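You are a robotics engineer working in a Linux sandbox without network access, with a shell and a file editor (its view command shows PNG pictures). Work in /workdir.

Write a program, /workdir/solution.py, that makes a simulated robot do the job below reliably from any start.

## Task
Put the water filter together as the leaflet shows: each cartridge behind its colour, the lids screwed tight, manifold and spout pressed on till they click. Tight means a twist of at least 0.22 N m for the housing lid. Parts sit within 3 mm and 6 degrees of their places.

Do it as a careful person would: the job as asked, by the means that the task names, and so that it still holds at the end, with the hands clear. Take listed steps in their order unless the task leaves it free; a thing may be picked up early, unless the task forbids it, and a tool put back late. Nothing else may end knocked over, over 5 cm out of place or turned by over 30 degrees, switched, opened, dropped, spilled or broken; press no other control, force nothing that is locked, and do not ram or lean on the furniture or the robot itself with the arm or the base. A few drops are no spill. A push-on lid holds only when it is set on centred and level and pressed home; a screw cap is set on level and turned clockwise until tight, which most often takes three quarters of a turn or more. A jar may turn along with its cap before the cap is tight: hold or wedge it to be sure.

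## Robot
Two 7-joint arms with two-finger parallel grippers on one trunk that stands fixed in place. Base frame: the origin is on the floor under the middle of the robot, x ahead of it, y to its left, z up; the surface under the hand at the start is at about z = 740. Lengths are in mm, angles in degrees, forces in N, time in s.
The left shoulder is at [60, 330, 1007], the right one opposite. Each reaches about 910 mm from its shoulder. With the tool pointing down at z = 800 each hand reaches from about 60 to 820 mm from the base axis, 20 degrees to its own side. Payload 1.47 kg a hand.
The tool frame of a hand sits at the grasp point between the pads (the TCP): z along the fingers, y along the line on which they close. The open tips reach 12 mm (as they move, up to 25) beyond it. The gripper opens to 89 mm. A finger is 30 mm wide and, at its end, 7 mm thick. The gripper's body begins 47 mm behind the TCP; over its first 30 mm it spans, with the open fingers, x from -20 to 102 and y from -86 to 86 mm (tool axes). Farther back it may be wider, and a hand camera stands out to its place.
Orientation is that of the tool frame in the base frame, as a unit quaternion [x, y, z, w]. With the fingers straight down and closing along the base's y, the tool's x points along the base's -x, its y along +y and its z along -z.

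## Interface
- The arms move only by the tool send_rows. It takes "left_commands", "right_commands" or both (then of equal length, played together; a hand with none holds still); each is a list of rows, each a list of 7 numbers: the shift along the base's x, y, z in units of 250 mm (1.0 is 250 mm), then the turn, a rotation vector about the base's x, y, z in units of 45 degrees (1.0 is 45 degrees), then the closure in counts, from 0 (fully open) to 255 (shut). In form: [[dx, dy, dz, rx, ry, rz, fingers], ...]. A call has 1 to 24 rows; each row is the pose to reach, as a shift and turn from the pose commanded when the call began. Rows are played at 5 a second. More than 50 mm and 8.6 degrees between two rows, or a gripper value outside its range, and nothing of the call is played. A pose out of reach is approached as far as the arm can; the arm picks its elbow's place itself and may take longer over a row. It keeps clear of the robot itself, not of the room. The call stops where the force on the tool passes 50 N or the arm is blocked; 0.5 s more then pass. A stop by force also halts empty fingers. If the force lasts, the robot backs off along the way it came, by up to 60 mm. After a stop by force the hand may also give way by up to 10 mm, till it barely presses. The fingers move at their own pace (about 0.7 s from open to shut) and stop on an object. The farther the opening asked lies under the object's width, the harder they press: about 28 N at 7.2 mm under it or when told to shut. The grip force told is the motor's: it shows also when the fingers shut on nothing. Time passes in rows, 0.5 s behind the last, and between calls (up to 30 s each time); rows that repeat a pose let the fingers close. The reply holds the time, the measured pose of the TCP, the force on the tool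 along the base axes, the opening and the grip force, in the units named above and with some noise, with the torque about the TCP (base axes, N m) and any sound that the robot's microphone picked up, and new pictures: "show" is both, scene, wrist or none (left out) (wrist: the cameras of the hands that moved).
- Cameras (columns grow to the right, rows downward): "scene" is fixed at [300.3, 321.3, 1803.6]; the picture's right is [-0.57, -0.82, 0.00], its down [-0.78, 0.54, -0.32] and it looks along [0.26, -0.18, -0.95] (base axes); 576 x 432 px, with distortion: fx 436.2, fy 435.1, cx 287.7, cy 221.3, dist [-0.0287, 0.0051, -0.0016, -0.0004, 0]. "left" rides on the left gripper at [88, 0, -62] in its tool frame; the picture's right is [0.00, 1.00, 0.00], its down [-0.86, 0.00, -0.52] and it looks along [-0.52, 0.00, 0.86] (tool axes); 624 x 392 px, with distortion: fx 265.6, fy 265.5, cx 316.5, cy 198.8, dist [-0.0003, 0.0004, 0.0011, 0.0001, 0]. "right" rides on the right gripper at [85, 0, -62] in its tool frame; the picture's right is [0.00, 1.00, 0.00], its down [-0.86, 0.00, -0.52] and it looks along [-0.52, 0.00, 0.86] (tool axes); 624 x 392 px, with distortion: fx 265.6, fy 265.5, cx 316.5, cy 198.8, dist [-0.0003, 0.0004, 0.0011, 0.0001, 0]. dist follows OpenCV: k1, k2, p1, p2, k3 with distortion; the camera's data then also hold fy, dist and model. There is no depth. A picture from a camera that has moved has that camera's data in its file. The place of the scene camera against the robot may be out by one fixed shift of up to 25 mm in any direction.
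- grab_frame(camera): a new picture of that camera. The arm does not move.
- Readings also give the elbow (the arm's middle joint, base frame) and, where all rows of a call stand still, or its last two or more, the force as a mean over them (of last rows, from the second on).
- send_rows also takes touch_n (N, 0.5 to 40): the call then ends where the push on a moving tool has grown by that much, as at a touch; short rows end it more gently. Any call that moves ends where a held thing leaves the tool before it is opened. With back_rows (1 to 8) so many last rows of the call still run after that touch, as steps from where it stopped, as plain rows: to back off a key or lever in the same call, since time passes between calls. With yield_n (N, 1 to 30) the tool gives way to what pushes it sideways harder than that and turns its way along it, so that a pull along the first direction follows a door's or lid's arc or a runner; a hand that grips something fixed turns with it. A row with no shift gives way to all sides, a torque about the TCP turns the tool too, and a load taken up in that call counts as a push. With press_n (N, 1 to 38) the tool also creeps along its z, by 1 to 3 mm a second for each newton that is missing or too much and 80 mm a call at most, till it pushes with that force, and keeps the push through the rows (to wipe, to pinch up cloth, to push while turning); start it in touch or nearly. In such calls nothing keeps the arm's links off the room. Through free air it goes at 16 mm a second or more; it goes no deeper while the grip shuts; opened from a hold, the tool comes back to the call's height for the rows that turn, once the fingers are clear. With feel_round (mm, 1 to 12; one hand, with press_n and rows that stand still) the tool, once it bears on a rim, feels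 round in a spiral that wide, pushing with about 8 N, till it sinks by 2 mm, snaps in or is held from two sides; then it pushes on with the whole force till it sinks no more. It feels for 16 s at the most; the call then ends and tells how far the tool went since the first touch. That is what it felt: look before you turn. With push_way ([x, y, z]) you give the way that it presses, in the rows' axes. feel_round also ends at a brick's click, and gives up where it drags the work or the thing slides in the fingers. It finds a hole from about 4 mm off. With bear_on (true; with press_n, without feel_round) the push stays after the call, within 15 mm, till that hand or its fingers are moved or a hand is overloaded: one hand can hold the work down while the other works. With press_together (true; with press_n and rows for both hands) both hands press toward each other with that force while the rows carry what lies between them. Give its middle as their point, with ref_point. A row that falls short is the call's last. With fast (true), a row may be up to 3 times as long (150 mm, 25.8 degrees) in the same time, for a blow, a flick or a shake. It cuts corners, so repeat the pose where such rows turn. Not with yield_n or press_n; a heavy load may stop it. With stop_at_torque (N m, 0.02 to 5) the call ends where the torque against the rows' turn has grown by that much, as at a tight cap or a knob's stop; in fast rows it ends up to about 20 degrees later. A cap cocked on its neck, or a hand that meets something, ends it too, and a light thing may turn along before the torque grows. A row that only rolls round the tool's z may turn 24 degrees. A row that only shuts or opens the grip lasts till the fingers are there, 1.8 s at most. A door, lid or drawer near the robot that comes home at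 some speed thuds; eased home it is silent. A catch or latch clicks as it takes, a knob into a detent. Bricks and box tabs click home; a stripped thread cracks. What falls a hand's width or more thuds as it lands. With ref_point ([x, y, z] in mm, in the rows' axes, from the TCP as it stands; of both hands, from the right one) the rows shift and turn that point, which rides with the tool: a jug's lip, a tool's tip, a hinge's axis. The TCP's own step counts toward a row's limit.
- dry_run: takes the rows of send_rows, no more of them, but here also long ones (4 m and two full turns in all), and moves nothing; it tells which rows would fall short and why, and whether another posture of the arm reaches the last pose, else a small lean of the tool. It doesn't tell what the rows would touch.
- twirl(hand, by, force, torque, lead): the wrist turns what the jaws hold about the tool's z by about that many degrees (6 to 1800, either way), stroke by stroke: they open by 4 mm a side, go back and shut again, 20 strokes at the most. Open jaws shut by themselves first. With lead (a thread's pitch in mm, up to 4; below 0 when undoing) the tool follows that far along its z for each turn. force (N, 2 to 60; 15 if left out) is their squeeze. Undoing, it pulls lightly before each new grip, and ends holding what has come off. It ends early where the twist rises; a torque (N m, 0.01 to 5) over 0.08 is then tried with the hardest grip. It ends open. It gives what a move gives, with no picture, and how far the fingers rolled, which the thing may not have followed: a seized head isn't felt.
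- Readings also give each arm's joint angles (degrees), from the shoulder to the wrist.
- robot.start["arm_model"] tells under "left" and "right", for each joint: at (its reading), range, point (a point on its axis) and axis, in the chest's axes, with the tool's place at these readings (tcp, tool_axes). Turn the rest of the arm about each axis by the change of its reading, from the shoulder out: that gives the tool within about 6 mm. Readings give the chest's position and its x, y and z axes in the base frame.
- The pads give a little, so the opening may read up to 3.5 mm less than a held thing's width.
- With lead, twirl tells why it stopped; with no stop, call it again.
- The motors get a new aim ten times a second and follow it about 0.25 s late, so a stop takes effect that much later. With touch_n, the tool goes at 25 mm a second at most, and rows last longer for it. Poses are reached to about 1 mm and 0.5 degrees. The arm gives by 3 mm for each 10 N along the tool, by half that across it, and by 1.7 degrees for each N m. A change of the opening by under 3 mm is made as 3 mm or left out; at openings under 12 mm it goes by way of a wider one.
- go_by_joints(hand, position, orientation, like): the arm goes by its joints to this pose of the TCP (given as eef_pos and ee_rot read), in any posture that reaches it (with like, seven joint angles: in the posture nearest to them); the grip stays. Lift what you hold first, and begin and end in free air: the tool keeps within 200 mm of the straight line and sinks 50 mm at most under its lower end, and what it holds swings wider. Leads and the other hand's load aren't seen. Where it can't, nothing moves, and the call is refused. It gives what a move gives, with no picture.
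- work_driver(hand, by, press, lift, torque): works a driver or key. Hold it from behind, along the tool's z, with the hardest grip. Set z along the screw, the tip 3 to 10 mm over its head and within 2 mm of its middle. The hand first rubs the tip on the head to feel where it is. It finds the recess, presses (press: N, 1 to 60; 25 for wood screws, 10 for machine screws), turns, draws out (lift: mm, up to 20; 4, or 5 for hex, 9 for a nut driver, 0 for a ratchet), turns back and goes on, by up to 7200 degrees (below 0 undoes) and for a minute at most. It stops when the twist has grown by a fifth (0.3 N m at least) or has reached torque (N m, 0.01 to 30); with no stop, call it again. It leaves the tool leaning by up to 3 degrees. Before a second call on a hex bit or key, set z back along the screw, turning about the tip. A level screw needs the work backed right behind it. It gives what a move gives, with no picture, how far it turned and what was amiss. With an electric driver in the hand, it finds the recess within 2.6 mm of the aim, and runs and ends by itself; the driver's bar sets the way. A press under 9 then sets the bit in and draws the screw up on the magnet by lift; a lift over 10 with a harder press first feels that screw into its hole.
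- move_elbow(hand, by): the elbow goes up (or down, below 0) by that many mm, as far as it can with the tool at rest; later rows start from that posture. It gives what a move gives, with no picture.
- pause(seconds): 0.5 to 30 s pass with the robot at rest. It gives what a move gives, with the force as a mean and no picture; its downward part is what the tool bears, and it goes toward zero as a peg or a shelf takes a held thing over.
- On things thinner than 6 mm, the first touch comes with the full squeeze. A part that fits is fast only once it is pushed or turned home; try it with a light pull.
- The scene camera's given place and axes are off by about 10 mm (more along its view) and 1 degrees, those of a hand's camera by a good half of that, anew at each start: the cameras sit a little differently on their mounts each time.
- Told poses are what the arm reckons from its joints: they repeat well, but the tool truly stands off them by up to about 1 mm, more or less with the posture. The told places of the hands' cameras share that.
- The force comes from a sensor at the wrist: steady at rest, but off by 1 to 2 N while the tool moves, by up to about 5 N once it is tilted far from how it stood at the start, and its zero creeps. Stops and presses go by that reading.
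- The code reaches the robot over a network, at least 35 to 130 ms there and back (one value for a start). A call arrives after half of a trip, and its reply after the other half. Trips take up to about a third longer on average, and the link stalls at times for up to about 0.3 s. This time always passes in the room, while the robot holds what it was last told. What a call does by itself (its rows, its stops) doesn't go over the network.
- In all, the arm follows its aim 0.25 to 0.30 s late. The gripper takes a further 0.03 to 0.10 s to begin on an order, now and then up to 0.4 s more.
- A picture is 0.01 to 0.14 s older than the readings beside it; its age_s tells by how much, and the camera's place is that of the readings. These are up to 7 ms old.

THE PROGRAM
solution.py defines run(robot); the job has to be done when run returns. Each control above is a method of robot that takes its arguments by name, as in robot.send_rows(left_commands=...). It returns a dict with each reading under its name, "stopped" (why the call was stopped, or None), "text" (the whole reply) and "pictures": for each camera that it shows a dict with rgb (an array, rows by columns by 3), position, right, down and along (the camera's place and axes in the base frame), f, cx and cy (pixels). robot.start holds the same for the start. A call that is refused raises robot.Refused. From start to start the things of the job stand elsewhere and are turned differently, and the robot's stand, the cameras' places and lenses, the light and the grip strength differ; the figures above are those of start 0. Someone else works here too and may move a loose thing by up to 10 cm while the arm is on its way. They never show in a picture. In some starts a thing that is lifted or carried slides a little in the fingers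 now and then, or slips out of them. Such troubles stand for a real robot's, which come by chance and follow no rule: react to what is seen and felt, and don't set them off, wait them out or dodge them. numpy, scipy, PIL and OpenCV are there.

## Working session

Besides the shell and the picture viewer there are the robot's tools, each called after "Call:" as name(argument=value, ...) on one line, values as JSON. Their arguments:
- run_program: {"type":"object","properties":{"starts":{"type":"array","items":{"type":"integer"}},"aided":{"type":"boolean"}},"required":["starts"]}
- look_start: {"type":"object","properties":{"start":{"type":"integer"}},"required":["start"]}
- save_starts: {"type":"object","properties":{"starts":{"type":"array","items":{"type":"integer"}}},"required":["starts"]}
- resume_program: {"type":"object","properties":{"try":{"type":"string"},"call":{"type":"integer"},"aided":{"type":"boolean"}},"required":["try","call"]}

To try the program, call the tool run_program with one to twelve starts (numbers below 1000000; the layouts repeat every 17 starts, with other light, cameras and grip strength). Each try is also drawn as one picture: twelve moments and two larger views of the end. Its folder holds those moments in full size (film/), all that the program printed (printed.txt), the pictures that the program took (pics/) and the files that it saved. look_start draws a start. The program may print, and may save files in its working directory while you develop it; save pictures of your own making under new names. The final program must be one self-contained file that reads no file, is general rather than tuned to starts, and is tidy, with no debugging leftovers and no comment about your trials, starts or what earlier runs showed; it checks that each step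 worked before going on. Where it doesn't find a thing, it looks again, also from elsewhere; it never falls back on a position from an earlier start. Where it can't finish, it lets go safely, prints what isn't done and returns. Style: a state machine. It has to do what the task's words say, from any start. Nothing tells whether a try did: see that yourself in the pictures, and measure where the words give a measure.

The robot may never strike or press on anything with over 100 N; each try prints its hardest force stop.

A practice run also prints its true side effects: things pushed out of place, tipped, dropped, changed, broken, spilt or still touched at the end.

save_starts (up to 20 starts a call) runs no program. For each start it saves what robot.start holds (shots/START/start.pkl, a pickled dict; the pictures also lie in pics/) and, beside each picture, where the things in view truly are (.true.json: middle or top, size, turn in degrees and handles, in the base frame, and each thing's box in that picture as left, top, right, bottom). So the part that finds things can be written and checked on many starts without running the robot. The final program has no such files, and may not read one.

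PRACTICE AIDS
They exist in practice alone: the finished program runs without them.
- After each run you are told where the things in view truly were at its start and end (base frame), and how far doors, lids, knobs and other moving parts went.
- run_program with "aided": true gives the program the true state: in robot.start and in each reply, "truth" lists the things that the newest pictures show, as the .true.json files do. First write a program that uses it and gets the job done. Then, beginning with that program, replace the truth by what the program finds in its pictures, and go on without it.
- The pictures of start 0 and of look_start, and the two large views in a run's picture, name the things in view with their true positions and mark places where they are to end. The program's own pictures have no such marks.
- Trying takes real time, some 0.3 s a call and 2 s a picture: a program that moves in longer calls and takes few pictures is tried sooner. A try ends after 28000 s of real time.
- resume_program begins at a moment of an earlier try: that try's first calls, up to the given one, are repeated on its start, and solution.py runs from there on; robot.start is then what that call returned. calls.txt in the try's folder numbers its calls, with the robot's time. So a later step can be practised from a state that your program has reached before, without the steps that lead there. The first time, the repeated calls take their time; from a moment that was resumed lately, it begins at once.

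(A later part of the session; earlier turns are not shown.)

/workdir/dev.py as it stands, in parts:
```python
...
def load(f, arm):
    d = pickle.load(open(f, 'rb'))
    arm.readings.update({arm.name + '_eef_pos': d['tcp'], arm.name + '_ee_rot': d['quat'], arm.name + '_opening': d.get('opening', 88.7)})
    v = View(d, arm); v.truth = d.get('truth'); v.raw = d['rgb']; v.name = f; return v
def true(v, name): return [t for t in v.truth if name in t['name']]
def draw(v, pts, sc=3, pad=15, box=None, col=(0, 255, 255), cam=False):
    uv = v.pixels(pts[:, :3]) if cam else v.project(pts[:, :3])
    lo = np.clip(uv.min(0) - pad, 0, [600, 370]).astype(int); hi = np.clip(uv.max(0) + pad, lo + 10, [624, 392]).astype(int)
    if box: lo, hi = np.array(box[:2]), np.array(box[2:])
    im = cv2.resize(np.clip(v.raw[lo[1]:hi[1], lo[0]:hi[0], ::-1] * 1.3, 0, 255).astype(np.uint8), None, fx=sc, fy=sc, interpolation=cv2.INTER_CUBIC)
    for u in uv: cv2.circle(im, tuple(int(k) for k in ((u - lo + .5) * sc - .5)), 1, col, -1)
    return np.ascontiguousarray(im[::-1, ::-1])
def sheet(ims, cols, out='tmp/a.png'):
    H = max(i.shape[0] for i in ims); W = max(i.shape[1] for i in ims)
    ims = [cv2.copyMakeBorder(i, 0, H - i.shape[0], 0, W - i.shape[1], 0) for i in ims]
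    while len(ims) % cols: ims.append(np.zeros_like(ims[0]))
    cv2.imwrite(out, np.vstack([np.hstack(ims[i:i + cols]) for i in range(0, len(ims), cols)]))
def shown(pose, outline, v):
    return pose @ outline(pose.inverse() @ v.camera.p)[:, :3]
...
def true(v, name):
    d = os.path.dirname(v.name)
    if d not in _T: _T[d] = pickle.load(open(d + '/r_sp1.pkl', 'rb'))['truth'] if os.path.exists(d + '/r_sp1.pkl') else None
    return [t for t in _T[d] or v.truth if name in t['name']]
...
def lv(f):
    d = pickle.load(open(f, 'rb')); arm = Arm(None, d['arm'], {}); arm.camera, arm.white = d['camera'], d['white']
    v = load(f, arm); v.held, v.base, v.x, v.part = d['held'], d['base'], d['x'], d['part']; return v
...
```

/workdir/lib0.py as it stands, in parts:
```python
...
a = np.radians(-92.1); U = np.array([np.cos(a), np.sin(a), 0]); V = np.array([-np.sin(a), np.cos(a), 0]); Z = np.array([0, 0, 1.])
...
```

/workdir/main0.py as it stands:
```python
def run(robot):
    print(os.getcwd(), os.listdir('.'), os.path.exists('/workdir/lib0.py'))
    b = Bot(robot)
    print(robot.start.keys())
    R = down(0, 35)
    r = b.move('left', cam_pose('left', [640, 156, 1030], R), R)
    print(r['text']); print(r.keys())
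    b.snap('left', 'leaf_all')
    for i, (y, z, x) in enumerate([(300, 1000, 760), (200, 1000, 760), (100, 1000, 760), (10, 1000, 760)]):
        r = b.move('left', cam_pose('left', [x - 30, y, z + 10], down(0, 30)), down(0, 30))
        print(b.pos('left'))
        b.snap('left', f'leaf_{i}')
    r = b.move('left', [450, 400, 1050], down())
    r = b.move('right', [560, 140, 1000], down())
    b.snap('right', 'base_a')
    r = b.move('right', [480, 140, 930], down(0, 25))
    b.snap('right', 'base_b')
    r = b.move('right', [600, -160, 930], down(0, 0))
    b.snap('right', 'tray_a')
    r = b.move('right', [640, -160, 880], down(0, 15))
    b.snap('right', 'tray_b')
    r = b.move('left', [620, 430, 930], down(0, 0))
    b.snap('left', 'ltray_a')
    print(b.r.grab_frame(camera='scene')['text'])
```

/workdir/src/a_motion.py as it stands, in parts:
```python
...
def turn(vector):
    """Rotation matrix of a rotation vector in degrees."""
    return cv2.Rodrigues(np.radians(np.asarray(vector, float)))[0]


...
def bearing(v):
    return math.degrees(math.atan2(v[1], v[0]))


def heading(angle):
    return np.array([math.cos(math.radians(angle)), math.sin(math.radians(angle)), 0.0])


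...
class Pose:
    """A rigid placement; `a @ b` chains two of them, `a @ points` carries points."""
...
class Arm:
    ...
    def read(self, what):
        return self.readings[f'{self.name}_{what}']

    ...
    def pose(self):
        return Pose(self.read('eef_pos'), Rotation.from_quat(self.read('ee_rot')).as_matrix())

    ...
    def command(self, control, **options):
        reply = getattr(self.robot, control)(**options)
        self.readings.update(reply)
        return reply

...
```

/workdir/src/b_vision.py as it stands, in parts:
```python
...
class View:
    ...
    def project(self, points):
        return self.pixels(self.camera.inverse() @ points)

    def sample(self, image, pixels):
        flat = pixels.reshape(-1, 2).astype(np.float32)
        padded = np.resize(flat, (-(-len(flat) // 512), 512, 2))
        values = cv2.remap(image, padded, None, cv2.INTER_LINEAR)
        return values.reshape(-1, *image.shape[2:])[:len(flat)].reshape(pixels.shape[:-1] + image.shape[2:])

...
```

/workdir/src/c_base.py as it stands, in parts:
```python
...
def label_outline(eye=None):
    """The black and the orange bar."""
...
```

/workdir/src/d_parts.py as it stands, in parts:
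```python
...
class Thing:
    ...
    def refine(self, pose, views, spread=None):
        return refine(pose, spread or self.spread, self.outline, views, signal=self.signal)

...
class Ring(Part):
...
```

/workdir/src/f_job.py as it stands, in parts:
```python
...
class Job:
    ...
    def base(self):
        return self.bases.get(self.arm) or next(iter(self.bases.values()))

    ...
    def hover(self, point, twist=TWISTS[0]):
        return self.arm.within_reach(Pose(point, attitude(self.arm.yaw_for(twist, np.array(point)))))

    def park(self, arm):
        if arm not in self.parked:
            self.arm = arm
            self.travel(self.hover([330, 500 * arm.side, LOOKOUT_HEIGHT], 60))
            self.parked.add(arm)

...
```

```bash
cd /workdir && for s in 0 9; do cut -c1-170 runs/022_start$s/log.txt | head -120 | awk '!/^#.*(recover|set_on|check|pick)/' | head -85; done
```

```text
#0 0s survey [white cartridge on housing 1]
   {'white cartridge': [[717.0, 458.0, 746.0]], 'black cartridge': [[701.0, 375.0, 746.0]], 'orange cartridge': [[697.0, 625.0, 740.0]], 'sealing ring': [[537.0, 515.0, 7
#36 61s find [white cartridge on housing 1]
   left [713.3 460.3 746. ] err [-0.7  1.3  0. ] tilt 0.0/0
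   tool [714.5 460.7 854.8] lean [ 0. -0.  0.] twist 34 opening 36.0 held [ -0.7   0.  108.6]
#45 74s align [white cartridge on housing 1]
   hold [  0.4   0.2 108.2] d [ 1.2  0.2 -0.4] [-0.   0.3  0. ] before err [ 1.5  1.1 -0.5] tilt 0.1/1 after err [ 0.5  1.1 -0.1] tilt 0.3/1 0.69
   hold [  0.7   0.3 107.9] d [ 0.2  0.1 -0.3] [ 0.  0. -0.] before err [ 0.5  1.2 -0.1] tilt 0.3/1 after err [0.3 1.2 0.2] tilt 0.3/1 0.71
   foot [0.7 0.1 0.5]
   err [-0.6  1.4 -0. ] tilt 0.0/0
#60 95s find [black cartridge on housing 2]
   left [695.1 377.3 746. ] err [0.1 0.3 0. ] tilt 0.0/0
   tool [694.5 377.2 854.8] lean [ 0. -0.  0.] twist 41 opening 36.0 held [  0.2   0.  109.2]
#72 109s align [black cartridge on housing 2]
   hold [ -0.1   0.  108.8] d [-0.3  0.  -0.4] [-0.   0.3 -0. ] before err [0.  0.6 0.4] tilt 0.2/1 after err [0.6 0.7 0.8] tilt 0.1/1 0.71
   hold [  0.1   0.  108.6] d [ 0.2  0.  -0.2] [-0.  0.  0.] before err [0.  0.2 0.6] tilt 0.3/1 after err [-0.2  0.1  0.8] tilt 0.2/1 0.76
   foot [0.4 0.6 0.4]
   err [-0.7  1.2 -0. ] tilt 0.0/0
#88 131s find [orange cartridge on housing 3]
   left [697.5 624.3 740. ] err [-0.5 -0.7  0. ] tilt 0.0/0
   tool [695.8 622.2 850.6] lean [ 6.9 -4.   0. ] twist 35 opening 36.4 held [ 11.9   0.  109.9]
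#97 144s align [orange cartridge on housing 3]
   hold [ 10.6   0.1 109.3] d [-1.3  0.1 -0.6] [0.  0.3 0. ] before err [-1.  -0.4 -0.5] tilt 7.4/7 after err [ 0.5 -0.   0.1] tilt 7.7/7 0.9
   hold [ 10.8   0.2 109. ] d [ 0.2  0.  -0.3] [-0.  0. -0.] before err [0.9 1.1 0.7] tilt 0.2/0 after err [0.7 1.1 1. ] tilt 0.2/0 0.97
   foot [ 1.1 -0.5  0.9]
   err [-0.4  0.9 -0. ] tilt 0.0/0
#114 167s find [sealing ring on housing 1]
   left [490.3 352.4 753.7] err [-0.7  0.4 -0.3] tilt 25.6/26
   tool [497.1 333.6 781. ] lean [  0.7 -25.6   0. ] twist 44 opening 9.5 held [ 0.2 24.1 22.8]
#136 197s align [sealing ring on housing 1]
   hold [-0.3 24.1 21.7] d [-0.5 -0.  -1.1] [-1.8  0.8  0.6] before err [-0.4  0.6 -0.3] tilt 0.4/1 after err [0.1 0.7 0.8] tilt 1.7/1 0.86
   hold [-0.3 24.  21.6] d [ 0.  -0.1 -0.1] [ 0.3 -0.7 -0. ] before err [-0.2  0.2  1.1] tilt 0.2/3 after err [-0.2  0.1  1.2] tilt 0.8/3 0.83
   err [0.3 0.3 0.5] tilt 0.0/0
#150 211s find [sealing ring on housing 2]
   left [534.7 516.  753. ] err [-0.3 -0.  -0. ] tilt 8.4/9
   tool [556.9 515.7 776.9] lean [ 0.4 -8.4  0. ] twist 69 opening 8.5 held [ 0.1 24.1 19.7]
#167 233s align [sealing ring on housing 2]
   hold [-0.4 24.  18.7] d [-0.5 -0.1 -1.1] [-1.9  0.1  0.5] before err [-0.3  0.5  0.3] tilt 0.9/2 after err [0.2 0.5 1.3] tilt 1.0/2 0.8
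   hold [-0.4 23.8 18.6] d [ 0.  -0.2 -0.1] [-0.1 -0.9 -0. ] before err [-0.2  0.8  0.3] tilt 0.3/3 after err [-0.2  0.6  0.4] tilt 0.8/3 0.83
   err [ 0.6 -0.7  0.5] tilt 0.0/0
#181 249s find [sealing ring on housing 3]
   left [599.7 358.3 752.8] err [-0.3 -0.7 -0.2] tilt 8.3/9
   tool [624.9 355.7 774.7] lean [ 8.2 -0.7  0. ] twist 267 opening 8.8 held [ -1.1 -24.1  19.9]
#199 274s align [sealing ring on housing 3]
   hold [ -0.8 -23.2  18.6] d [ 0.3  0.9 -1.3] [3.3 0.7 0.3] before err [ 0.6 -0.4  0.2] tilt 2.5/1 after err [0.1 0.4 1.5] tilt 1.1/1 0.88
   hold [ -0.7 -23.1  18.3] d [ 0.1  0.1 -0.3] [0.1 0.5 0.1] before err [ 0.  -0.6  1.5] tilt 0.2/1 after err [-0.1 -0.5  1.7] tilt 0.3/1 0.91
   err [0.9 1.7 0.5] tilt 0.0/0
#213 294s find [lid on housing 1]
   #214 short [175.4, -68.0, -92.2, 71.4, -68.7, 95.3, -120.7] [-0.1, -34.9, -23.2, 128.3, -13.1, 84.5, -106.0]
   TROUBLE the arm did not get through left [563.1 -53.2 925.7] 88.4
   #216 short [175.5, -67.6, -92.0, 70.9, -68.4, 95.8, -121.0] [-0.1, -34.9, -23.2, 128.3, -13.1, 84.5, -106.0]
#216 298s find [lid on housing 1]
   #217 short [175.6, -67.6, -92.1, 71.0, -68.4, 95.7, -120.9] [-0.1, -34.9, -23.2, 128.3, -13.1, 84.5, -106.0]
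   TROUBLE the arm did not get through left [562.7 -53.3 929.8] 88.4
   #219 short [175.5, -67.3, -91.7, 70.4, -68.0, 96.0, -120.9] [-0.1, -34.9, -23.2, 128.3, -13.1, 84.5, -106.0]
#219 301s find [lid on housing 1]
   #220 short [175.5, -67.4, -91.7, 70.6, -68.0, 95.9, -121.1] [-0.1, -34.9, -23.2, 128.3, -13.1, 84.5, -106.0]
   TROUBLE the arm did not get through left [562.8 -53.1 934.8] 88.4
   #222 short [175.1, -65.8, -92.9, 70.9, -66.3, 94.8, -121.0] [-0.1, -34.9, -23.2, 128.3, -13.1, 84.5, -106.0]
#222 304s find [lid on housing 1]
   #223 short [175.0, -65.9, -92.9, 71.1, -66.4, 94.7, -121.0] [-0.1, -34.9, -23.2, 128.3, -13.1, 84.5, -106.0]
   TROUBLE the arm did not get through left [563.2 -51.8 939.1] 88.4
   #225 short [175.2, -65.6, -92.7, 70.5, -66.1, 95.2, -121.3] [-0.1, -34.9, -23.2, 128.3, -13.1, 84.5, -106.0]
#225 307s find [lid on housing 1]
   #226 short [175.5, -65.7, -92.9, 70.2, -66.2, 95.2, -121.3] [-0.1, -34.9, -23.2, 128.3, -13.1, 84.5, -106.0]
   TROUBLE the arm did not get through left [564.2 -52.4 943.2] 88.4
   #228 short [175.6, -65.3, -92.7, 69.6, -66.0, 95.7, -121.6] [-0.1, -34.9, -23.2, 128.3, -13.1, 84.5, -106.0]
#228 310s find [lid on housing 1]
   #229 short [175.6, -65.3, -92.8, 69.8, -66.0, 95.6, -121.5] [-0.1, -34.9, -23.2, 128.3, -13.1, 84.5, -106.0]
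   TROUBLE the arm did not get through left [564.1 -51.7 947.6] 88.4
   #231 short [175.7, -65.0, -92.6, 69.1, -65.8, 96.1, -121.9] [-0.1, -34.9, -23.2, 128.3, -13.1, 84.5, -106.0]
#231 312s find [lid on housing 1]
   #232 short [175.2, -65.1, -92.5, 70.2, -66.0, 95.3, -121.4] [-0.1, -34.9, -23.2, 128.3, -13.1, 84.5, -106.0]
   TROUBLE the arm did not get through left [564.2 -51.5 950.1] 88.4
   #234 short [175.3, -64.7, -92.3, 69.6, -65.8, 95.9, -121.7] [-0.1, -34.9, -23.2, 128.3, -13.1, 84.5, -106.0]
#234 316s find [lid on housing 1]
   #235 short [175.5, -64.9, -92.5, 69.5, -65.9, 95.7, -121.7] [-0.1, -34.9, -23.2, 128.3, -13.1, 84.5, -106.0]
   TROUBLE the arm did not get through left [565.9 -51.5 953.7] 88.4
   #237 short [175.4, -64.7, -92.1, 68.9, -65.5, 96.1, -122.2] [-0.1, -34.9, -23.2, 128.3, -13.1, 84.5, -106.0]
#237 318s finish [lid on housing 1]
#0 0s survey [white cartridge on housing 1]
   {'white cartridge': [[523.0, 464.0, 746.0]], 'black cartridge': [[544.0, 375.0, 746.0]], 'orange cartridge': [[538.0, 548.0, 746.0]], 'sealing ring': [[462.0, 566.0, 7
#37 65s find [white cartridge on housing 1]
   left [522.8 465.7 746. ] err [-0.2  0.7  0. ] tilt 0.0/0
   tool [522.7 465.7 854.8] lean [ 0. -0.  0.] twist 29 opening 36.0 held [ -0.5   0.  109.7]
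#49 79s align [white cartridge on housing 1]
   hold [ -1.    0.5 109.6] d [-0.5  0.5 -0.1] [0. 0. 0.] before err [0.  0.1 0.2] tilt 0.2/0 after err [0.5 0.6 0.3] tilt 0.2/0 0.9
   hold [ -1.    0.6 109.6] d [-0.  0. -0.] [-0.  0. -0.] before err [0.2 0.4 0.3] tilt 0.2/0 after err [0.2 0.4 0.3] tilt 0.2/0 0.96
   foot [0.1 0.5 0.2]
   err [ 0.6  0.3 -0. ] tilt 0.0/0
#66 101s find [black cartridge on housing 2]
   left [543.6 377.5 746. ] err [0.6 0.5 0. ] tilt 0.0/0
   tool [543.5 377.5 854.8] lean [ 0. -0.  0.] twist 39 opening 36.0 held [  0.7   0.  108.5]
#75 111s align [black cartridge on housing 2]
   #76 heard thud
   #76 send_rows stopped: stopped in row 2 (left hand): the held thing left the tool; the commanded pose is now the measured one 
   TROUBLE it slipped out of the fingers left [ 543.   377.9 1019.9] 0.0
#78 114s find [black cartridge on housing 2]
   left [543.6 377.5 746. ] err [0.6 0.5 0. ] tilt 0.0/0
#78 114s sweep [black cartridge on housing 2]
#80 116s find [black cartridge on housing 2]
   left [544.6 379.1 746. ] err [0.6 1.1 0. ] tilt 0.0/0
   tool [544.  378.7 854.8] lean [ 0. -0.  0.] twist 84 opening 36.4 held [ -0.4   0.  108.9]
#92 130s align [black cartridge on housing 2]
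   hold [ -0.2   0.2 108.9] d [0.2 0.2 0. ] [-0.   0.1 -0. ] before err [-0.1  0.7  0.3] tilt 0.2/1 after err [-0.2  0.9  0.3] tilt 0.3/1 0.7
   hold [ -0.1   0.2 109. ] d [ 0.1 -0.   0. ] [-0.   0.1 -0. ] before err [ 0.4  0.8 -0.4] tilt 0.2/1 after err [ 0.4  0.7 -0.5] tilt 0.2/1 0.76
   foot [ 0.2  0.7 -0.1]
   err [ 0.5  0.3 -0. ] tilt 0.0/0
#109 152s find [orange cartridge on housing 3]
   left [535.  550.2 746. ] err [-0.   1.2  0. ] tilt 0.0/0
   tool [534.6 550.  854.8] lean [ 0. -0.  0.] twist 35 opening 36.4 held [  0.6   0.  108.6]
#121 166s align [orange cartridge on housing 3]
   #123 heard thud
   #123 send_rows stopped: stopped in row 6 (left hand): the held thing left the tool; the commanded pose is now the measured one 
   TROUBLE it slipped out of the fingers left [ 475.   342.8 1019.6] 0.0
#125 171s find [orange cartridge on housing 3]
   left [535.  550.2 746. ] err [-0.   1.2  0. ] tilt 0.0/0
#125 171s sweep [orange cartridge on housing 3]
   TROUBLE it is nowhere to be seen right [ 598.8 -279.2 1070.3] 88.8
#148 207s find [orange cartridge on housing 3]
   right [535.  550.2 746. ] err [-63.  182.2  26. ] tilt 0.0/83
#148 207s sweep [orange cartridge on housing 3]
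   TROUBLE it is nowhere to be seen right [ 599.9 -279.  1069.9] 88.8
#172 247s find [orange cartridge on housing 3]
   right [535.  550.2 746. ] err [-63.  182.2  26. ] tilt 0.0/83
#172 247s sweep [orange cartridge on housing 3]
   TROUBLE it is nowhere to be seen right [ 600.  -279.7 1069.9] 88.8
#196 288s find [orange cartridge on housing 3]
   right [535.  550.2 746. ] err [-63.  182.2  26. ] tilt 0.0/83
#196 288s sweep [orange cartridge on housing 3]
   TROUBLE it is nowhere to be seen right [ 600.  -278.  1069.3] 88.8
#220 327s find [orange cartridge on housing 3]
   right [535.  550.2 746. ] err [-63.  182.2  26. ] tilt 0.0/83
#220 327s sweep [orange cartridge on housing 3]
   TROUBLE it is nowhere to be seen right [ 599.7 -278.6 1068.1] 88.8
#244 365s find [orange cartridge on housing 3]
   right [535.  550.2 746. ] err [-63.  182.2  26. ] tilt 0.0/83
#244 365s sweep [orange cartridge on housing 3]
   TROUBLE it is nowhere to be seen right [ 601.  -281.5 1070.9] 88.8
#268 402s find [orange cartridge on housing 3]
   right [535.  550.2 746. ] err [-63.  182.2  26. ] tilt 0.0/83
#268 402s sweep [orange cartridge on housing 3]
   TROUBLE it is nowhere to be seen right [ 599.4 -280.2 1069.1] 88.8
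#292 441s finish [orange cartridge on housing 3]
```

```bash
cd /workdir && for s in 3 8; do cut -c1-150 runs/022_start$s/log.txt | awk '/find \[sealing/{p=1} p' | awk '!/^#.*(recover|set_on|check|pick)/' | head -42; done; ls runs/022_start9 | grep sweep | head -14 | tr '\n' ' '
```

```text
#120 161s find [sealing ring on housing 1]
   left [635.7 632.3 742.5] err [-0.3 -2.7  0.5] tilt 0.0/0
   tool [613.3 645.2 764.4] lean [0. 0. 0.] twist 30 opening 8.7 held [  0.2 -24.1  21.2]
#140 188s align [sealing ring on housing 1]
   hold [  0.1 -23.   21.2] d [-0.1  1.1  0.1] [ 0.1 -0.6 -0.1] before err [-1.5 -0.9  0.5] tilt 0.2/0 after err [-1.6  0.2  0.4] tilt 0.7/0 0.89
   hold [  0.3 -22.9  21.1] d [ 0.2  0.1 -0.1] [0.2 0.3 0.1] before err [-1.2 -1.   0.9] tilt 0.3/1 after err [-1.4 -1.   1.1] tilt 0.6/1 0.91
   err [ -1.8  -2.  -10.5] tilt 0.0/21
#156 205s find [sealing ring on housing 2]
   left [762.3 514.7 742.5] err [-0.7 -2.3  0.5] tilt 0.0/0
   tool [755.6 489.8 764.4] lean [0. 0. 0.] twist 152 opening 9.7 held [ -0.3 -24.1  21.1]
#176 228s align [sealing ring on housing 2]
   hold [  0.7 -23.2  21.4] d [1.  0.9 0.4] [ 0.2 -1.   1.1] before err [-1.4 -1.6  0.7] tilt 0.8/1 after err [-2.5 -0.9  0.3] tilt 1.1/1 0.77
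   hold [  0.8 -23.2  21.3] d [ 0.1  0.1 -0.1] [-0.   0.   0.1] before err [-1.9 -0.8  0.6] tilt 0.2/1 after err [-2.  -0.8  0.7] tilt 0.2/1 0.85
   err [-3.3 -1.1  0.5] tilt 0.0/0
#192 248s find [sealing ring on housing 3]
   left [500.7 581.3 758.2] err [-0.3 -2.7  0.2] tilt 3.8/3
   tool [507.6 605.  781.7] lean [ 3.8  0.  -0. ] twist 134 opening 8.7 held [-0.3 24.1 20.8]
#211 270s align [sealing ring on housing 3]
   hold [ 2.4 22.1 18.6] d [ 2.6 -2.  -2.3] [-4.2  2.  -0.2] before err [-1.4  0.6 -0.6] tilt 0.9/4 after err [-3.7 -1.7  1.7] tilt 3.7/4 0.68
   hold [ 1.7 22.3 18.9] d [-0.7  0.1  0.3] [ 0.6 -0.9  0.6] before err [-4.3 -2.1  2. ] tilt 0.3/0 after err [-3.7 -1.9  1.7] tilt 1.0/0 0.91
   err [-2.6 -1.9  0.5] tilt 0.0/0
#227 290s find [lid on housing 1]
   left [486.9 -90.4 746. ] err [-2.1 -1.4  0.5] tilt 0.0/0
   TROUBLE the fingers met something on their way down left [486.7 -90.3 801.6] 72.9
#241 307s find [lid on housing 1]
   #242 short [175.4, -74.2, -93.0, 85.6, -73.9, 88.4, -50.6] [21.7, -42.4, -36.8, 127.3, -23.5, 89.1, -94.7]
   TROUBLE the arm did not get through left [489.8 -99.5 848.6] 88.3
   #244 short [175.5, -71.4, -93.1, 84.4, -71.1, 89.0, -51.2] [21.7, -42.4, -36.8, 127.3, -23.5, 89.1, -94.7]
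#244 310s find [lid on housing 1]
   #245 short [175.3, -71.5, -92.7, 84.8, -71.5, 88.7, -54.6] [21.7, -42.4, -36.8, 127.3, -23.5, 89.1, -94.7]
   TROUBLE the arm did not get through left [492.  -99.  870.3] 88.8
   #247 short [175.4, -70.7, -92.1, 84.0, -70.7, 89.6, -54.9] [21.7, -42.4, -36.8, 127.3, -23.5, 89.1, -94.7]
#247 312s find [lid on housing 1]
   #248 short [175.4, -71.1, -91.8, 83.9, -70.8, 89.5, -58.3] [21.7, -42.4, -36.8, 127.3, -23.5, 89.1, -94.7]
   TROUBLE the arm did not get through left [ 492.7 -100.   881.4] 88.8
   #250 short [175.5, -69.1, -92.6, 83.3, -68.7, 89.3, -58.9] [21.7, -42.4, -36.8, 127.3, -23.5, 89.1, -94.7]
#250 315s find [lid on housing 1]
   #251 short [175.1, -69.2, -92.4, 83.7, -69.0, 88.8, -59.3] [21.7, -42.4, -36.8, 127.3, -23.5, 89.1, -94.7]
   TROUBLE the arm did not get through left [494.4 -99.2 891.5] 88.3
   #253 short [175.2, -68.4, -91.8, 83.0, -68.3, 89.7, -59.7] [21.7, -42.4, -36.8, 127.3, -23.5, 89.1, -94.7]
#253 318s find [lid on housing 1]
   #254 short [175.4, -68.4, -91.9, 82.6, -68.3, 89.8, -60.4] [21.7, -42.4, -36.8, 127.3, -23.5, 89.1, -94.7]
#119 170s find [sealing ring on housing 1]
   left [717.1 515.3 753.9] err [ 0.1 -0.7 -0.1] tilt 12.1/11
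   tool [743.1 510.7 773.4] lean [12.1  0.2 -0. ] twist 74 opening 8.8 held [ 0.3 24.1 20.6]
#139 196s align [sealing ring on housing 1]
   hold [-1.  23.7 20.1] d [-1.3 -0.4 -0.6] [-1.3 -0.3  1.3] before err [-0.8  1.1  0.5] tilt 0.5/1 after err [0.5 0.8 1. ] tilt 1.1/1 0.86
   hold [-0.9 23.5 20. ] d [ 0.  -0.2 -0.1] [-0.1 -0.  -0. ] before err [-0.1  0.5  0.8] tilt 0.3/2 after err [-0.   0.3  1. ] tilt 0.3/2 0.84
   err [-0.3  0.2 -9.5] tilt 0.0/21
#156 215s find [sealing ring on housing 2]
   left [845.4 398.2 751.2] err [0.4 0.2 0.2] tilt 17.0/17
   tool [840.  423.1 768.9] lean [  1.4 -16.6   0. ] twist 173 opening 8.5 held [ 0.1 24.1 17.2]
#174 238s align [sealing ring on housing 2]
   hold [-1.7 22.8 12.3] d [-1.9 -1.3 -4.9] [-11.1   1.1   1.9] before err [-3.3  0.8 -2. ] tilt 33.8/38 after err [-1.3 -0.3  2.9] tilt 34.5/38 0.8
#178 246s lay_flat [sealing ring on housing 2]
#184 257s find [sealing ring on housing 2]
   left [731.6 477.6 748.5] err [ 0.6 -0.4  0.5] tilt 0.0/0
   tool [713.3 495.9 770.4] lean [0. 0. 0.] twist 31 opening 8.8 held [  0.  -24.1  22.3]
#202 279s align [sealing ring on housing 2]
   hold [ -1.2 -23.7  21.8] d [-1.2  0.4 -0.5] [ 1.2 -0.9 -1.2] before err [-1.  -1.   0.1] tilt 0.5/1 after err [ 0.1 -0.4  0.5] tilt 1.8/1 0.81
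   hold [ -1.3 -23.8  21.9] d [-0.1 -0.1  0.1] [-0.2 -0.1 -0.1] before err [ 0.1 -0.7  0.8] tilt 0.2/1 after err [ 0.2 -0.7  0.8] tilt 0.4/1 0.89
   err [ 0.4 -1.   0.5] tilt 0.0/0
#218 295s find [sealing ring on housing 3]
   left [829.4 499.2 753.8] err [ 0.4 -0.8 -0.2] tilt 25.2/26
   TROUBLE there is no way to grip it left [756.4 482.1 856.8] 88.7
#225 305s find [sealing ring on housing 3]
   left [829.3 499.4 753.9] err [ 0.3 -0.6 -0.1] tilt 25.0/26
   TROUBLE there is no way to grip it left [756.1 481.3 859.2] 88.7
#231 314s find [sealing ring on housing 3]
   left [829.1 499.1 755.2] err [ 0.1 -0.9  1.2] tilt 25.3/26
   TROUBLE there is no way to grip it left [755.5 484.4 858.4] 88.7
#237 322s find [sealing ring on housing 3]
   left [829.4 499.3 754. ] err [ 0.4 -0.7 -0. ] tilt 25.4/26
   TROUBLE there is no way to grip it left [756.  483.3 860. ] 88.7
#243 330s find [sealing ring on housing 3]
   left [829.4 499.3 753.9] err [ 0.4 -0.7 -0.1] tilt 25.3/26
   TROUBLE there is no way to grip it left [756.  483.8 858. ] 88.7
#249 338s find [sealing ring on housing 3]
   left [829.3 498.9 753.9] err [ 0.3 -1.1 -0.1] tilt 25.2/26
   TROUBLE there is no way to grip it left [755.8 483.6 857.4] 88.7
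#255 347s find [sealing ring on housing 3]
   left [829.1 499.3 755.2] err [ 0.1 -0.7  1.2] tilt 25.4/26
   TROUBLE there is no way to grip it left [755.9 483.1 856.8] 88.7
#261 355s find [sealing ring on housing 3]
v0080_sweep_black.pkl v0127_sweep_orange.pkl v0129_sweep_orange.pkl v0131_sweep_orange.pkl v0133_sweep_orange.pkl v0135_sweep_orange.pkl v0137_sweep_orange.pkl v0140_sweep_orange.pkl v0142_sweep_orange.pkl v0144_sweep_orange.pkl v0146_sweep_orange.pkl v0151_sweep_orange.pkl v0153_sweep_orange.pkl v0155_sweep_orange.pkl 
```

View /workdir/runs/022_start9/film.png

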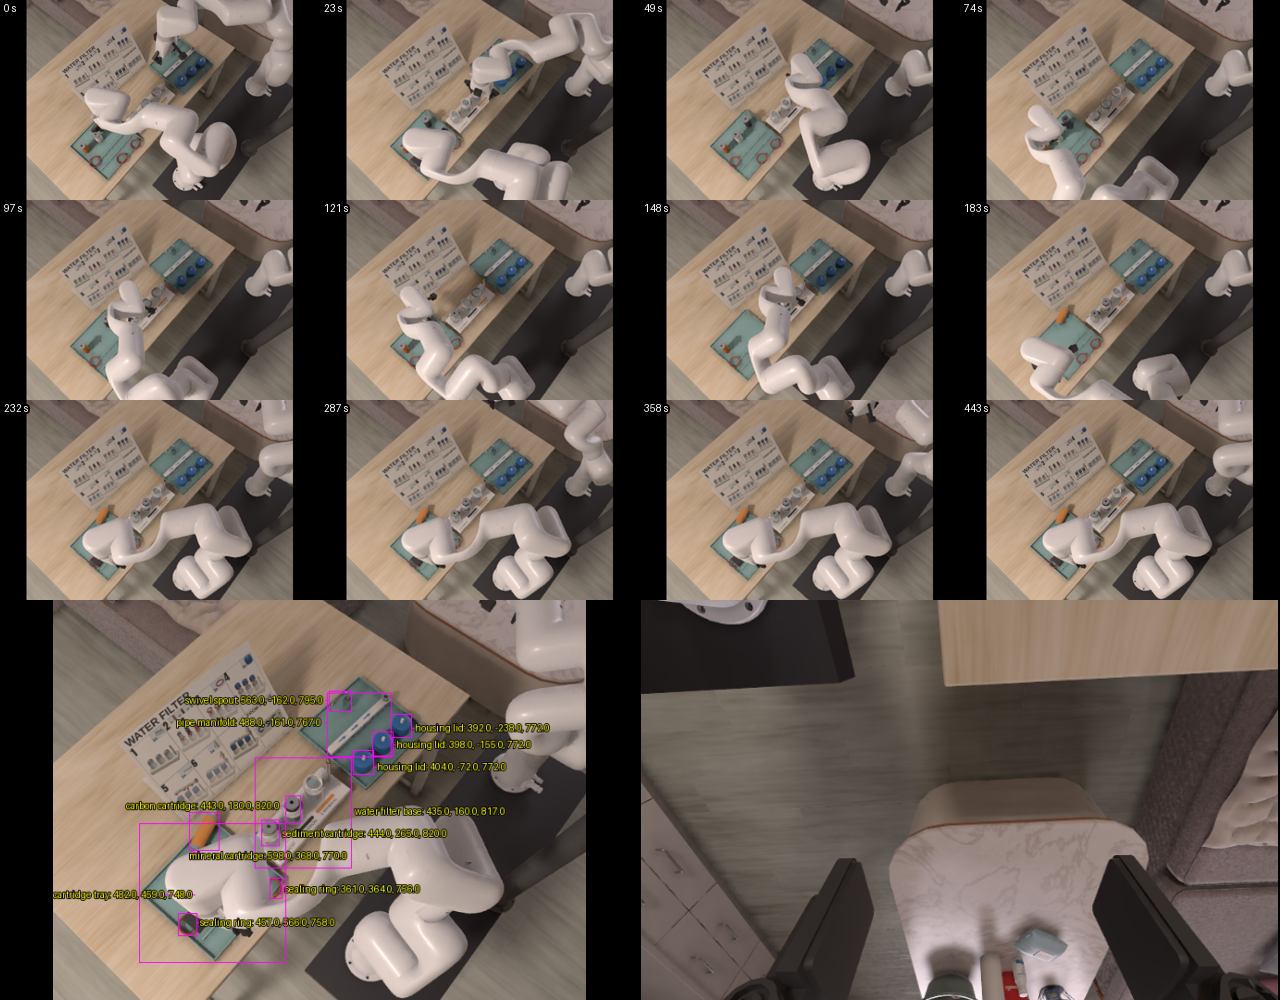

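```bash
cd /workdir
grep -n "def \|level\|nudge" main0.py | head -20; cat > solution.py <<'E'
import sys; sys.path.insert(0, '/workdir')
from src.f_job import *
np.set_printoptions(suppress=True, precision=0)
def run(robot):
    job=Job(robot); a=job.left; job.park(job.right); job.arm=a
    def P(t): print(t, a.pose.p, np.array(a.read('joint angles')), np.array(a.read('elbow')))
    for rep in range(2):
      for p,tw in (((330,500,1070),60),((700,460,900),30),((580,260,970),30),((580,90,970),60),((700,620,850),200),((560,-77,900),30),((420,360,900),30)):
        a.go(job.hover(np.array([*p[:2],1000.]),tw)); P('go')
        if rep:
            r=a.command('move_elbow',hand='left',by=200); P('   up')
    q=job.hover([330,500,1070],60)
    r=a.command('go_by_joints',hand='left',position=q.p.tolist(),orientation=Rotation.from_matrix(q.R).as_quat().tolist(),like=[30,-35,0,125,0,85,-105]); P('joints'); print(r['time'])
    for p,tw in (((700,460,900),30),((580,260,970),30),((580,90,970),60),((700,620,850),200),((560,-77,900),30),((420,360,900),30)):
        a.go(job.hover(np.array([*p[:2],1000.]),tw)); P('go')
E
```

```text
1:def run(robot):
```

Call:
run_program(starts=[0], aided=true)

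```text
start 0: the program ran to its end; ended at 99 s after 35 calls; force stops 0; side effects: none; picture: runs/023_start0/film.png
truly, at the start (base frame, mm): water filter base middle [575.0, 155.0, 817.0], turned -92.0 degrees; sediment cartridge middle [714.0, 459.0, 796.0], turned 179.0 degrees; sealing ring middle [535.0, 516.0, 753.0], turned -47.0 degrees; carbon cartridge middle [695.0, 377.0, 796.0], turned -90.0 degrees; sealing ring middle [491.0, 352.0, 754.0], turned 102.0 degrees; mineral cartridge middle [698.0, 625.0, 790.0], turned -11.0 degrees; sealing ring middle [600.0, 359.0, 753.0], turned -48.0 degrees; housing lid middle [560.0, -77.0, 772.0], turned -90.0 degrees; housing lid middle [560.0, -160.0, 772.0], turned -90.0 degrees; housing lid middle [560.0, -243.0, 772.0], turned -90.0 degrees; pipe manifold middle [650.0, -160.0, 767.0], turned -90.0 degrees; swivel spout middle [725.0, -156.0, 795.0], turned -180.0 degrees; filter lid tray middle [635.0, -160.0, 758.0], turned -90.0 degrees; water filter leaflet middle [892.0, 156.0, 873.0], turned -90.0 degrees
truly, at the end (base frame, mm): water filter base middle [575.0, 155.0, 817.0], turned -92.0 degrees; sediment cartridge middle [714.0, 459.0, 796.0], turned 179.0 degrees; sealing ring middle [535.0, 516.0, 753.0], turned -47.0 degrees; carbon cartridge middle [695.0, 377.0, 796.0], turned -90.0 degrees; sealing ring middle [491.0, 352.0, 754.0], turned 102.0 degrees; mineral cartridge middle [698.0, 625.0, 790.0], turned -11.0 degrees; sealing ring middle [600.0, 359.0, 753.0], turned -48.0 degrees; housing lid middle [560.0, -77.0, 772.0], turned -90.0 degrees; housing lid middle [560.0, -160.0, 772.0], turned -90.0 degrees; housing lid middle [560.0, -243.0,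 772.0], turned -90.0 degrees; pipe manifold middle [650.0, -160.0, 767.0], turned -90.0 degrees; swivel spout middle [725.0, -156.0, 795.0], turned -180.0 degrees; cartridge tray middle [635.0, 460.0, 748.0], turned -90.0 degrees
go [ 330.  500. 1000.] [   4.  -36.  -30.  139.  -18.   74. -103.] [ -75.  367. 1270.]
go [ 699.  461. 1002.] [   3.   42.  -27.   55.   17.   86. -158.] [ 291.  343. 1194.]
go [ 580.  260. 1000.] [  28.   10.  -23.  100.    4.   70. -153.] [ 157.  301. 1287.]
go [580.  90. 999.] [  40.   21.  -19.   86.    7.   75. -124.] [ 185.  247. 1264.]
go [ 678.  610. 1000.] [-15.  60. -43.  25.  36. 101.  13.] [ 314.  436. 1120.]
go [ 559.  -76. 1000.] [  45.   37.  -10.   60.    6.   84. -152.] [ 221.  182. 1209.]
go [ 420.  358. 1000.] [  28.  -26.  -28.  133.  -13.   70. -139.] [  -3.  393. 1291.]
go [ 330.  501. 1000.] [   4.  -37.  -30.  139.  -18.   74. -103.] [ -76.  367. 1269.]
   up [ 330.  500. 1000.] [ -22.  -31.   -8.  140.   -4.   71. -115.] [ -43.  296. 1284.]
go [ 699.  461. 1001.] [ -11.   40.   -1.   54.    1.   85. -150.] [ 284.  375. 1198.]
   up [ 699.  461. 1001.] [ -11.   40.   -1.   54.    1.   85. -150.] [ 284.  375. 1198.]
go [580. 260. 999.] [   0.   10.    8.  100.   -2.   70. -149.] [ 160.  322. 1287.]
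   up [580. 260. 999.] [   0.   10.    8.  100.   -2.   70. -149.] [ 160.  322. 1287.]
go [ 580.   89. 1000.] [  13.   20.   14.   87.   -5.   74. -117.] [ 200.  284. 1266.]
   up [ 580.   90. 1000.] [  13.   20.   14.   87.   -5.   74. -117.] [ 200.  284. 1266.]
go [ 678.  609. 1001.] [-20.  56. -19.  27.  16.  98.  16.] [ 310.  436. 1129.]
   up [ 677.  609. 1000.] [-20.  56. -19.  27.  16.  98.  16.] [ 310.  437. 1128.]
go [ 560.  -77. 1000.] [  26.   40.   23.   58.  -15.   85. -143.] [ 252.  213. 1202.]
   up [ 560.  -77. 1000.] [  26.   39.   23.   58.  -14.   85. -143.] [ 251.  213. 1203.]
go [ 420.  360. 1000.] [  -7.  -22.    2.  133.    1.   69. -151.] [  -2.  321. 1298.]
   up [ 420.  360. 1000.] [  -7.  -22.    2.  133.    1.   69. -151.] [  -2.  321. 1298.]
joints [ 331.  500. 1070.] [   3.  -35.  -26.  128.  -14.   85. -104.] [ -69.  360. 1274.]
72.7
go [699. 459. 999.] [   1.   42.  -24.   54.   16.   87. -157.] [ 293.  348. 1192.]
go [ 580.  260. 1000.] [  26.    9.  -20.  101.    3.   70. -152.] [ 155.  304. 1288.]
go [ 580.   91. 1000.] [  37.   20.  -16.   87.    6.   74. -124.] [ 185.  252. 1266.]
go [ 677.  610. 1001.] [-15.  58. -40.  27.  34. 100.  12.] [ 313.  433. 1126.]
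go [560. -78. 999.] [  42.   38.   -4.   58.    2.   84. -152.] [ 228.  186. 1206.]
go [ 420.  359. 1000.] [  24.  -25.  -25.  133.  -11.   70. -140.] [  -4.  383. 1293.]
```

```bash
cd /workdir && cat > t3.py <<'E'
from dev import *
ims=[]
for s in (0,3,8):
  for f in sorted(glob.glob(f'runs/022_start{s}/v0*_check_sealing.pkl')):
    v=lv(f); r=Ring(); home=v.base@Pose([v.x,7,97.5])
    al=sorted(g for g in glob.glob(f'runs/022_start{s}/v0*_align_sealing.pkl') if g<f)[-1]; a=lv(al)
    best=max(((*r.refine(Pose(home.p+Z*z,turn(heading(y)*t)),[v],(1,1,2,4,4,0))[::-1],) for z,t,y in [(0,0,0)]+[(10,21,y) for y in range(0,360,45)]),key=lambda b:b[0])
    q,p=best
    print(f[5:],round(q,2),(p.p-home.p).round(1),round(p.tilt),'high side',round(bearing(-p.R[:,2])),'grip side',round(bearing(a.tool.p-a.tool@a.held.p)))
    uv=v.project(home.p).astype(int)
    ims.append(draw(v,shown(p,r.outline,v)[::3],sc=3,box=(uv[0]-70,uv[1]-70,uv[0]+70,uv[1]+60)))
sheet(ims,4)
E
python t3.py
```

```text
022_start0/v0150_check_sealing.pkl 0.6 [-1.5 -0.3  9.3] 19 high side 11 grip side -67
022_start0/v0181_check_sealing.pkl 0.6 [-1.7  0.   8.7] 20 high side 7 grip side -72
022_start0/v0213_check_sealing.pkl 0.54 [-1.4 -1.3  9.1] 18 high side 36 grip side 105
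022_start3/v0156_check_sealing.pkl 0.62 [ 0.   0.8 10.8] 20 high side -38 grip side 115
022_start3/v0192_check_sealing.pkl 0.52 [ 0.8 -0.3  1.3] 2 high side 103 grip side 110
022_start3/v0227_check_sealing.pkl 0.54 [-0.1  0.5  1.2] 1 high side 76 grip side -74
022_start8/v0156_check_sealing.pkl 0.69 [ 0.6 -0.8 11. ] 21 high side 87 grip side -70
022_start8/v0218_check_sealing.pkl 0.52 [0.2 1.4 0.9] 1 high side -71 grip side 102
```

View /workdir/tmp/a.png

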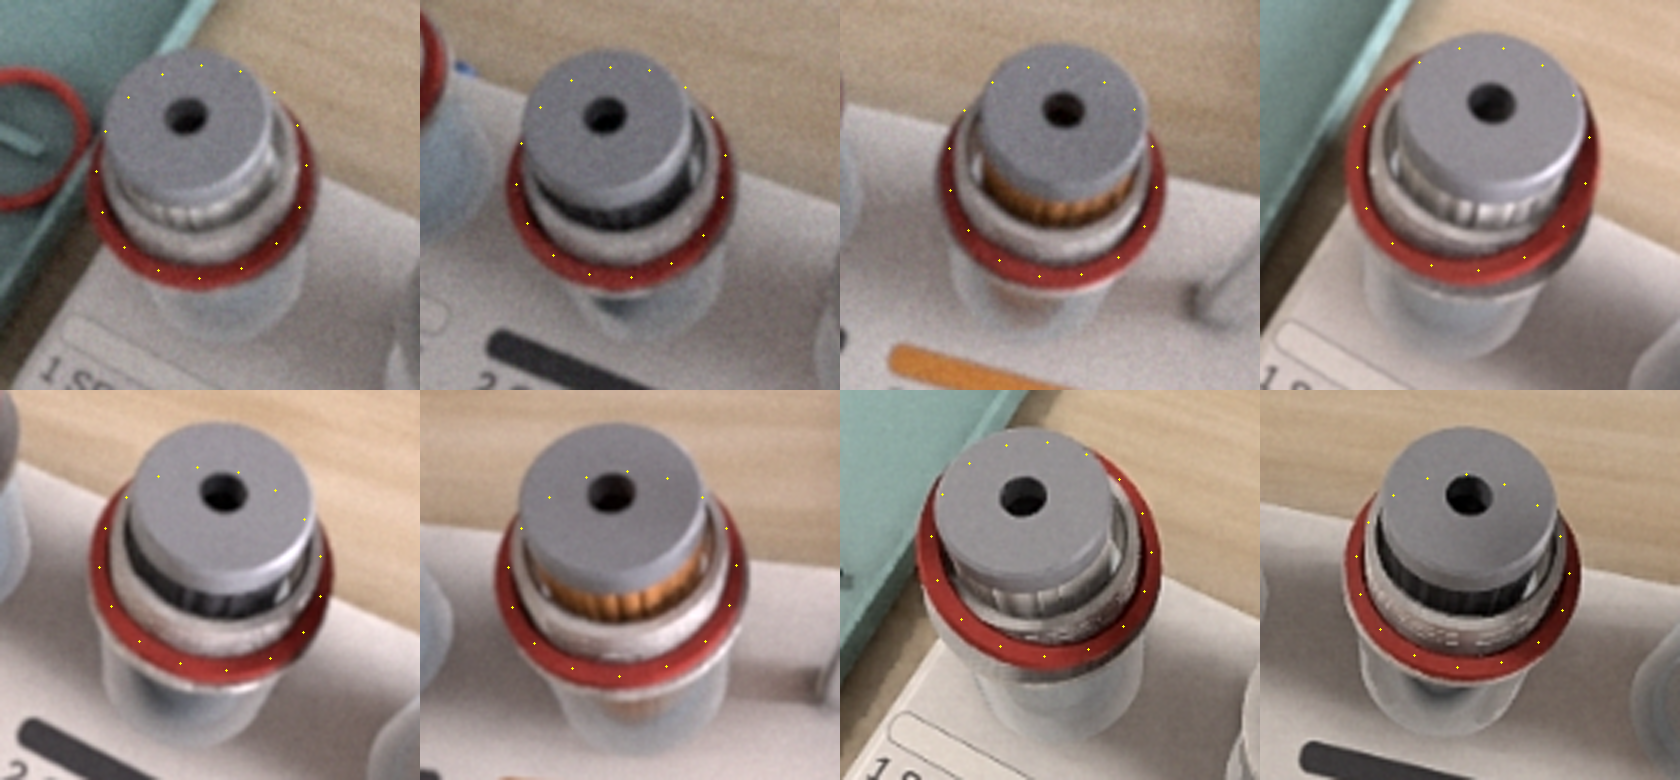

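```bash
cd /workdir && cat > t3.py <<'E'
from dev import *
# label fit in the picture taken right over the place
for s in (0,3,8):
  fs=sorted(glob.glob(f'runs/022_start{s}/v0*_align_*.pkl')); o=[]
  for f in fs[1::2]:
    v=lv(f); b,q=refine(v.base,(4,4,0,0,0,1.5),label_outline,[v]); P=[v.x,7,112]
    n=int(v.sample(v.clear,v.project(v.base@label_outline()[:,:3])).sum())
    o.append(f"{n} {q:.2f} {(b@P-v.base@P)[:2].round(1)}")
  print(s,' | '.join(o))
E
python t3.py
```

```text
0 44 1.00 [ 0.1 -0.7] | 60 1.00 [ 0.1 -0.7] | 60 0.92 [0.3 0.6] | 40 1.00 [-0.2 -1. ] | 60 0.92 [-0.1 -0.5] | 60 0.92 [-0.2 -0.4]
3 42 1.00 [0.9 0.2] | 60 0.95 [ 0.3 -0.6] | 60 1.00 [-0.5 -0.3] | 30 1.00 [ 1.3 -1. ] | 60 0.97 [ 0.7 -0. ] | 60 1.00 [ 0.  -0.3]
8 46 1.00 [-0.2  0.6] | 60 0.95 [-0.   0.3] | 60 0.97 [1.1 0.5] | 40 1.00 [-1.   0.2] | 60 0.92 [-0.3 -0.7]
```

```bash
cd /workdir && ls shots/0 shots/0/pics | head; python - <<'E'
import json,glob,numpy as np
for s in range(17):
    T={}
    for f in glob.glob(f'/workdir/shots/{s}/**/*.true.json',recursive=True):
        d=json.load(open(f)); d=d if isinstance(d,list) else d.get('things',d)
        for t in d: T[t['name']]=t
    b=T.get('water filter base'); 
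    if not b: print(s,'no base'); continue
    key='centre' if 'centre' in b else 'middle'
    a=np.radians(b.get('yaw',b.get('turn'))); R=np.array([[np.cos(a),-np.sin(a)],[np.sin(a),np.cos(a)]])
    print(s,b[key][:2],[(n[:9],((np.array(T[n][key][:2])-b[key][:2])@R).round().tolist(),round(T[n].get('yaw')-b.get('yaw'))) for n in ('water filter leaflet','cartridge tray','filter lid tray') if n in T])
E
```

```text
shots/0:
pics
start.pkl

shots/0/pics:
000_left.json
000_left.png
000_left.true.json
000_right.json
000_right.png
0 [575.0, 155.0] [('water fil', [-12.0, 317.0], 2), ('filter li', [313.0, 71.0], 2)]
1 [570.0, -1.0] [('filter li', [304.0, -52.0], -6)]
2 [499.0, 55.0] [('water fil', [-23.0, 299.0], 4), ('cartridge', [-306.0, 31.0], 1), ('filter li', [314.0, 41.0], 1)]
3 [572.0, 159.0] [('cartridge', [-301.0, -8.0], 4), ('filter li', [323.0, 33.0], 5)]
4 [574.0, 50.0] [('cartridge', [-304.0, -43.0], 6), ('filter li', [310.0, 43.0], 6)]
5 [557.0, 190.0] [('cartridge', [-319.0, 39.0], -2), ('filter li', [301.0, 18.0], -2)]
6 [452.0, 198.0] [('water fil', [-35.0, 316.0], 0), ('cartridge', [-313.0, 28.0], 1), ('filter li', [307.0, 38.0], 1)]
7 [576.0, 38.0] [('filter li', [298.0, 14.0], 1)]
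8 [631.0, 99.0] [('filter li', [306.0, 58.0], 8)]
9 [435.0, 160.0] [('water fil', [-3.0, 313.0], -4), ('cartridge', [-299.0, 47.0], 1), ('filter li', [320.0, 38.0], -4)]
10 [476.0, 207.0] [('water fil', [33.0, 270.0], 0), ('cartridge', [-303.0, 20.0], -2), ('filter li', [307.0, -22.0], -5)]
11 [496.0, 101.0] [('water fil', [-43.0, 295.0], 10), ('cartridge', [-311.0, 1.0], 7), ('filter li', [309.0, 67.0], 7)]
12 [561.0, 95.0] [('filter li', [311.0, 16.0], 0)]
13 [591.0, 56.0] [('filter li', [316.0, 8.0], 3)]
14 [526.0, 10.0] [('cartridge', [-300.0, 19.0], -2), ('filter li', [321.0, -19.0], -7)]
15 [561.0, 197.0] [('cartridge', [-314.0, 8.0], 3), ('filter li', [305.0, 40.0], 3)]
16 [497.0, 112.0] [('cartridge', [-298.0, 38.0], 0), ('filter li', [302.0, 31.0], -2)]
```

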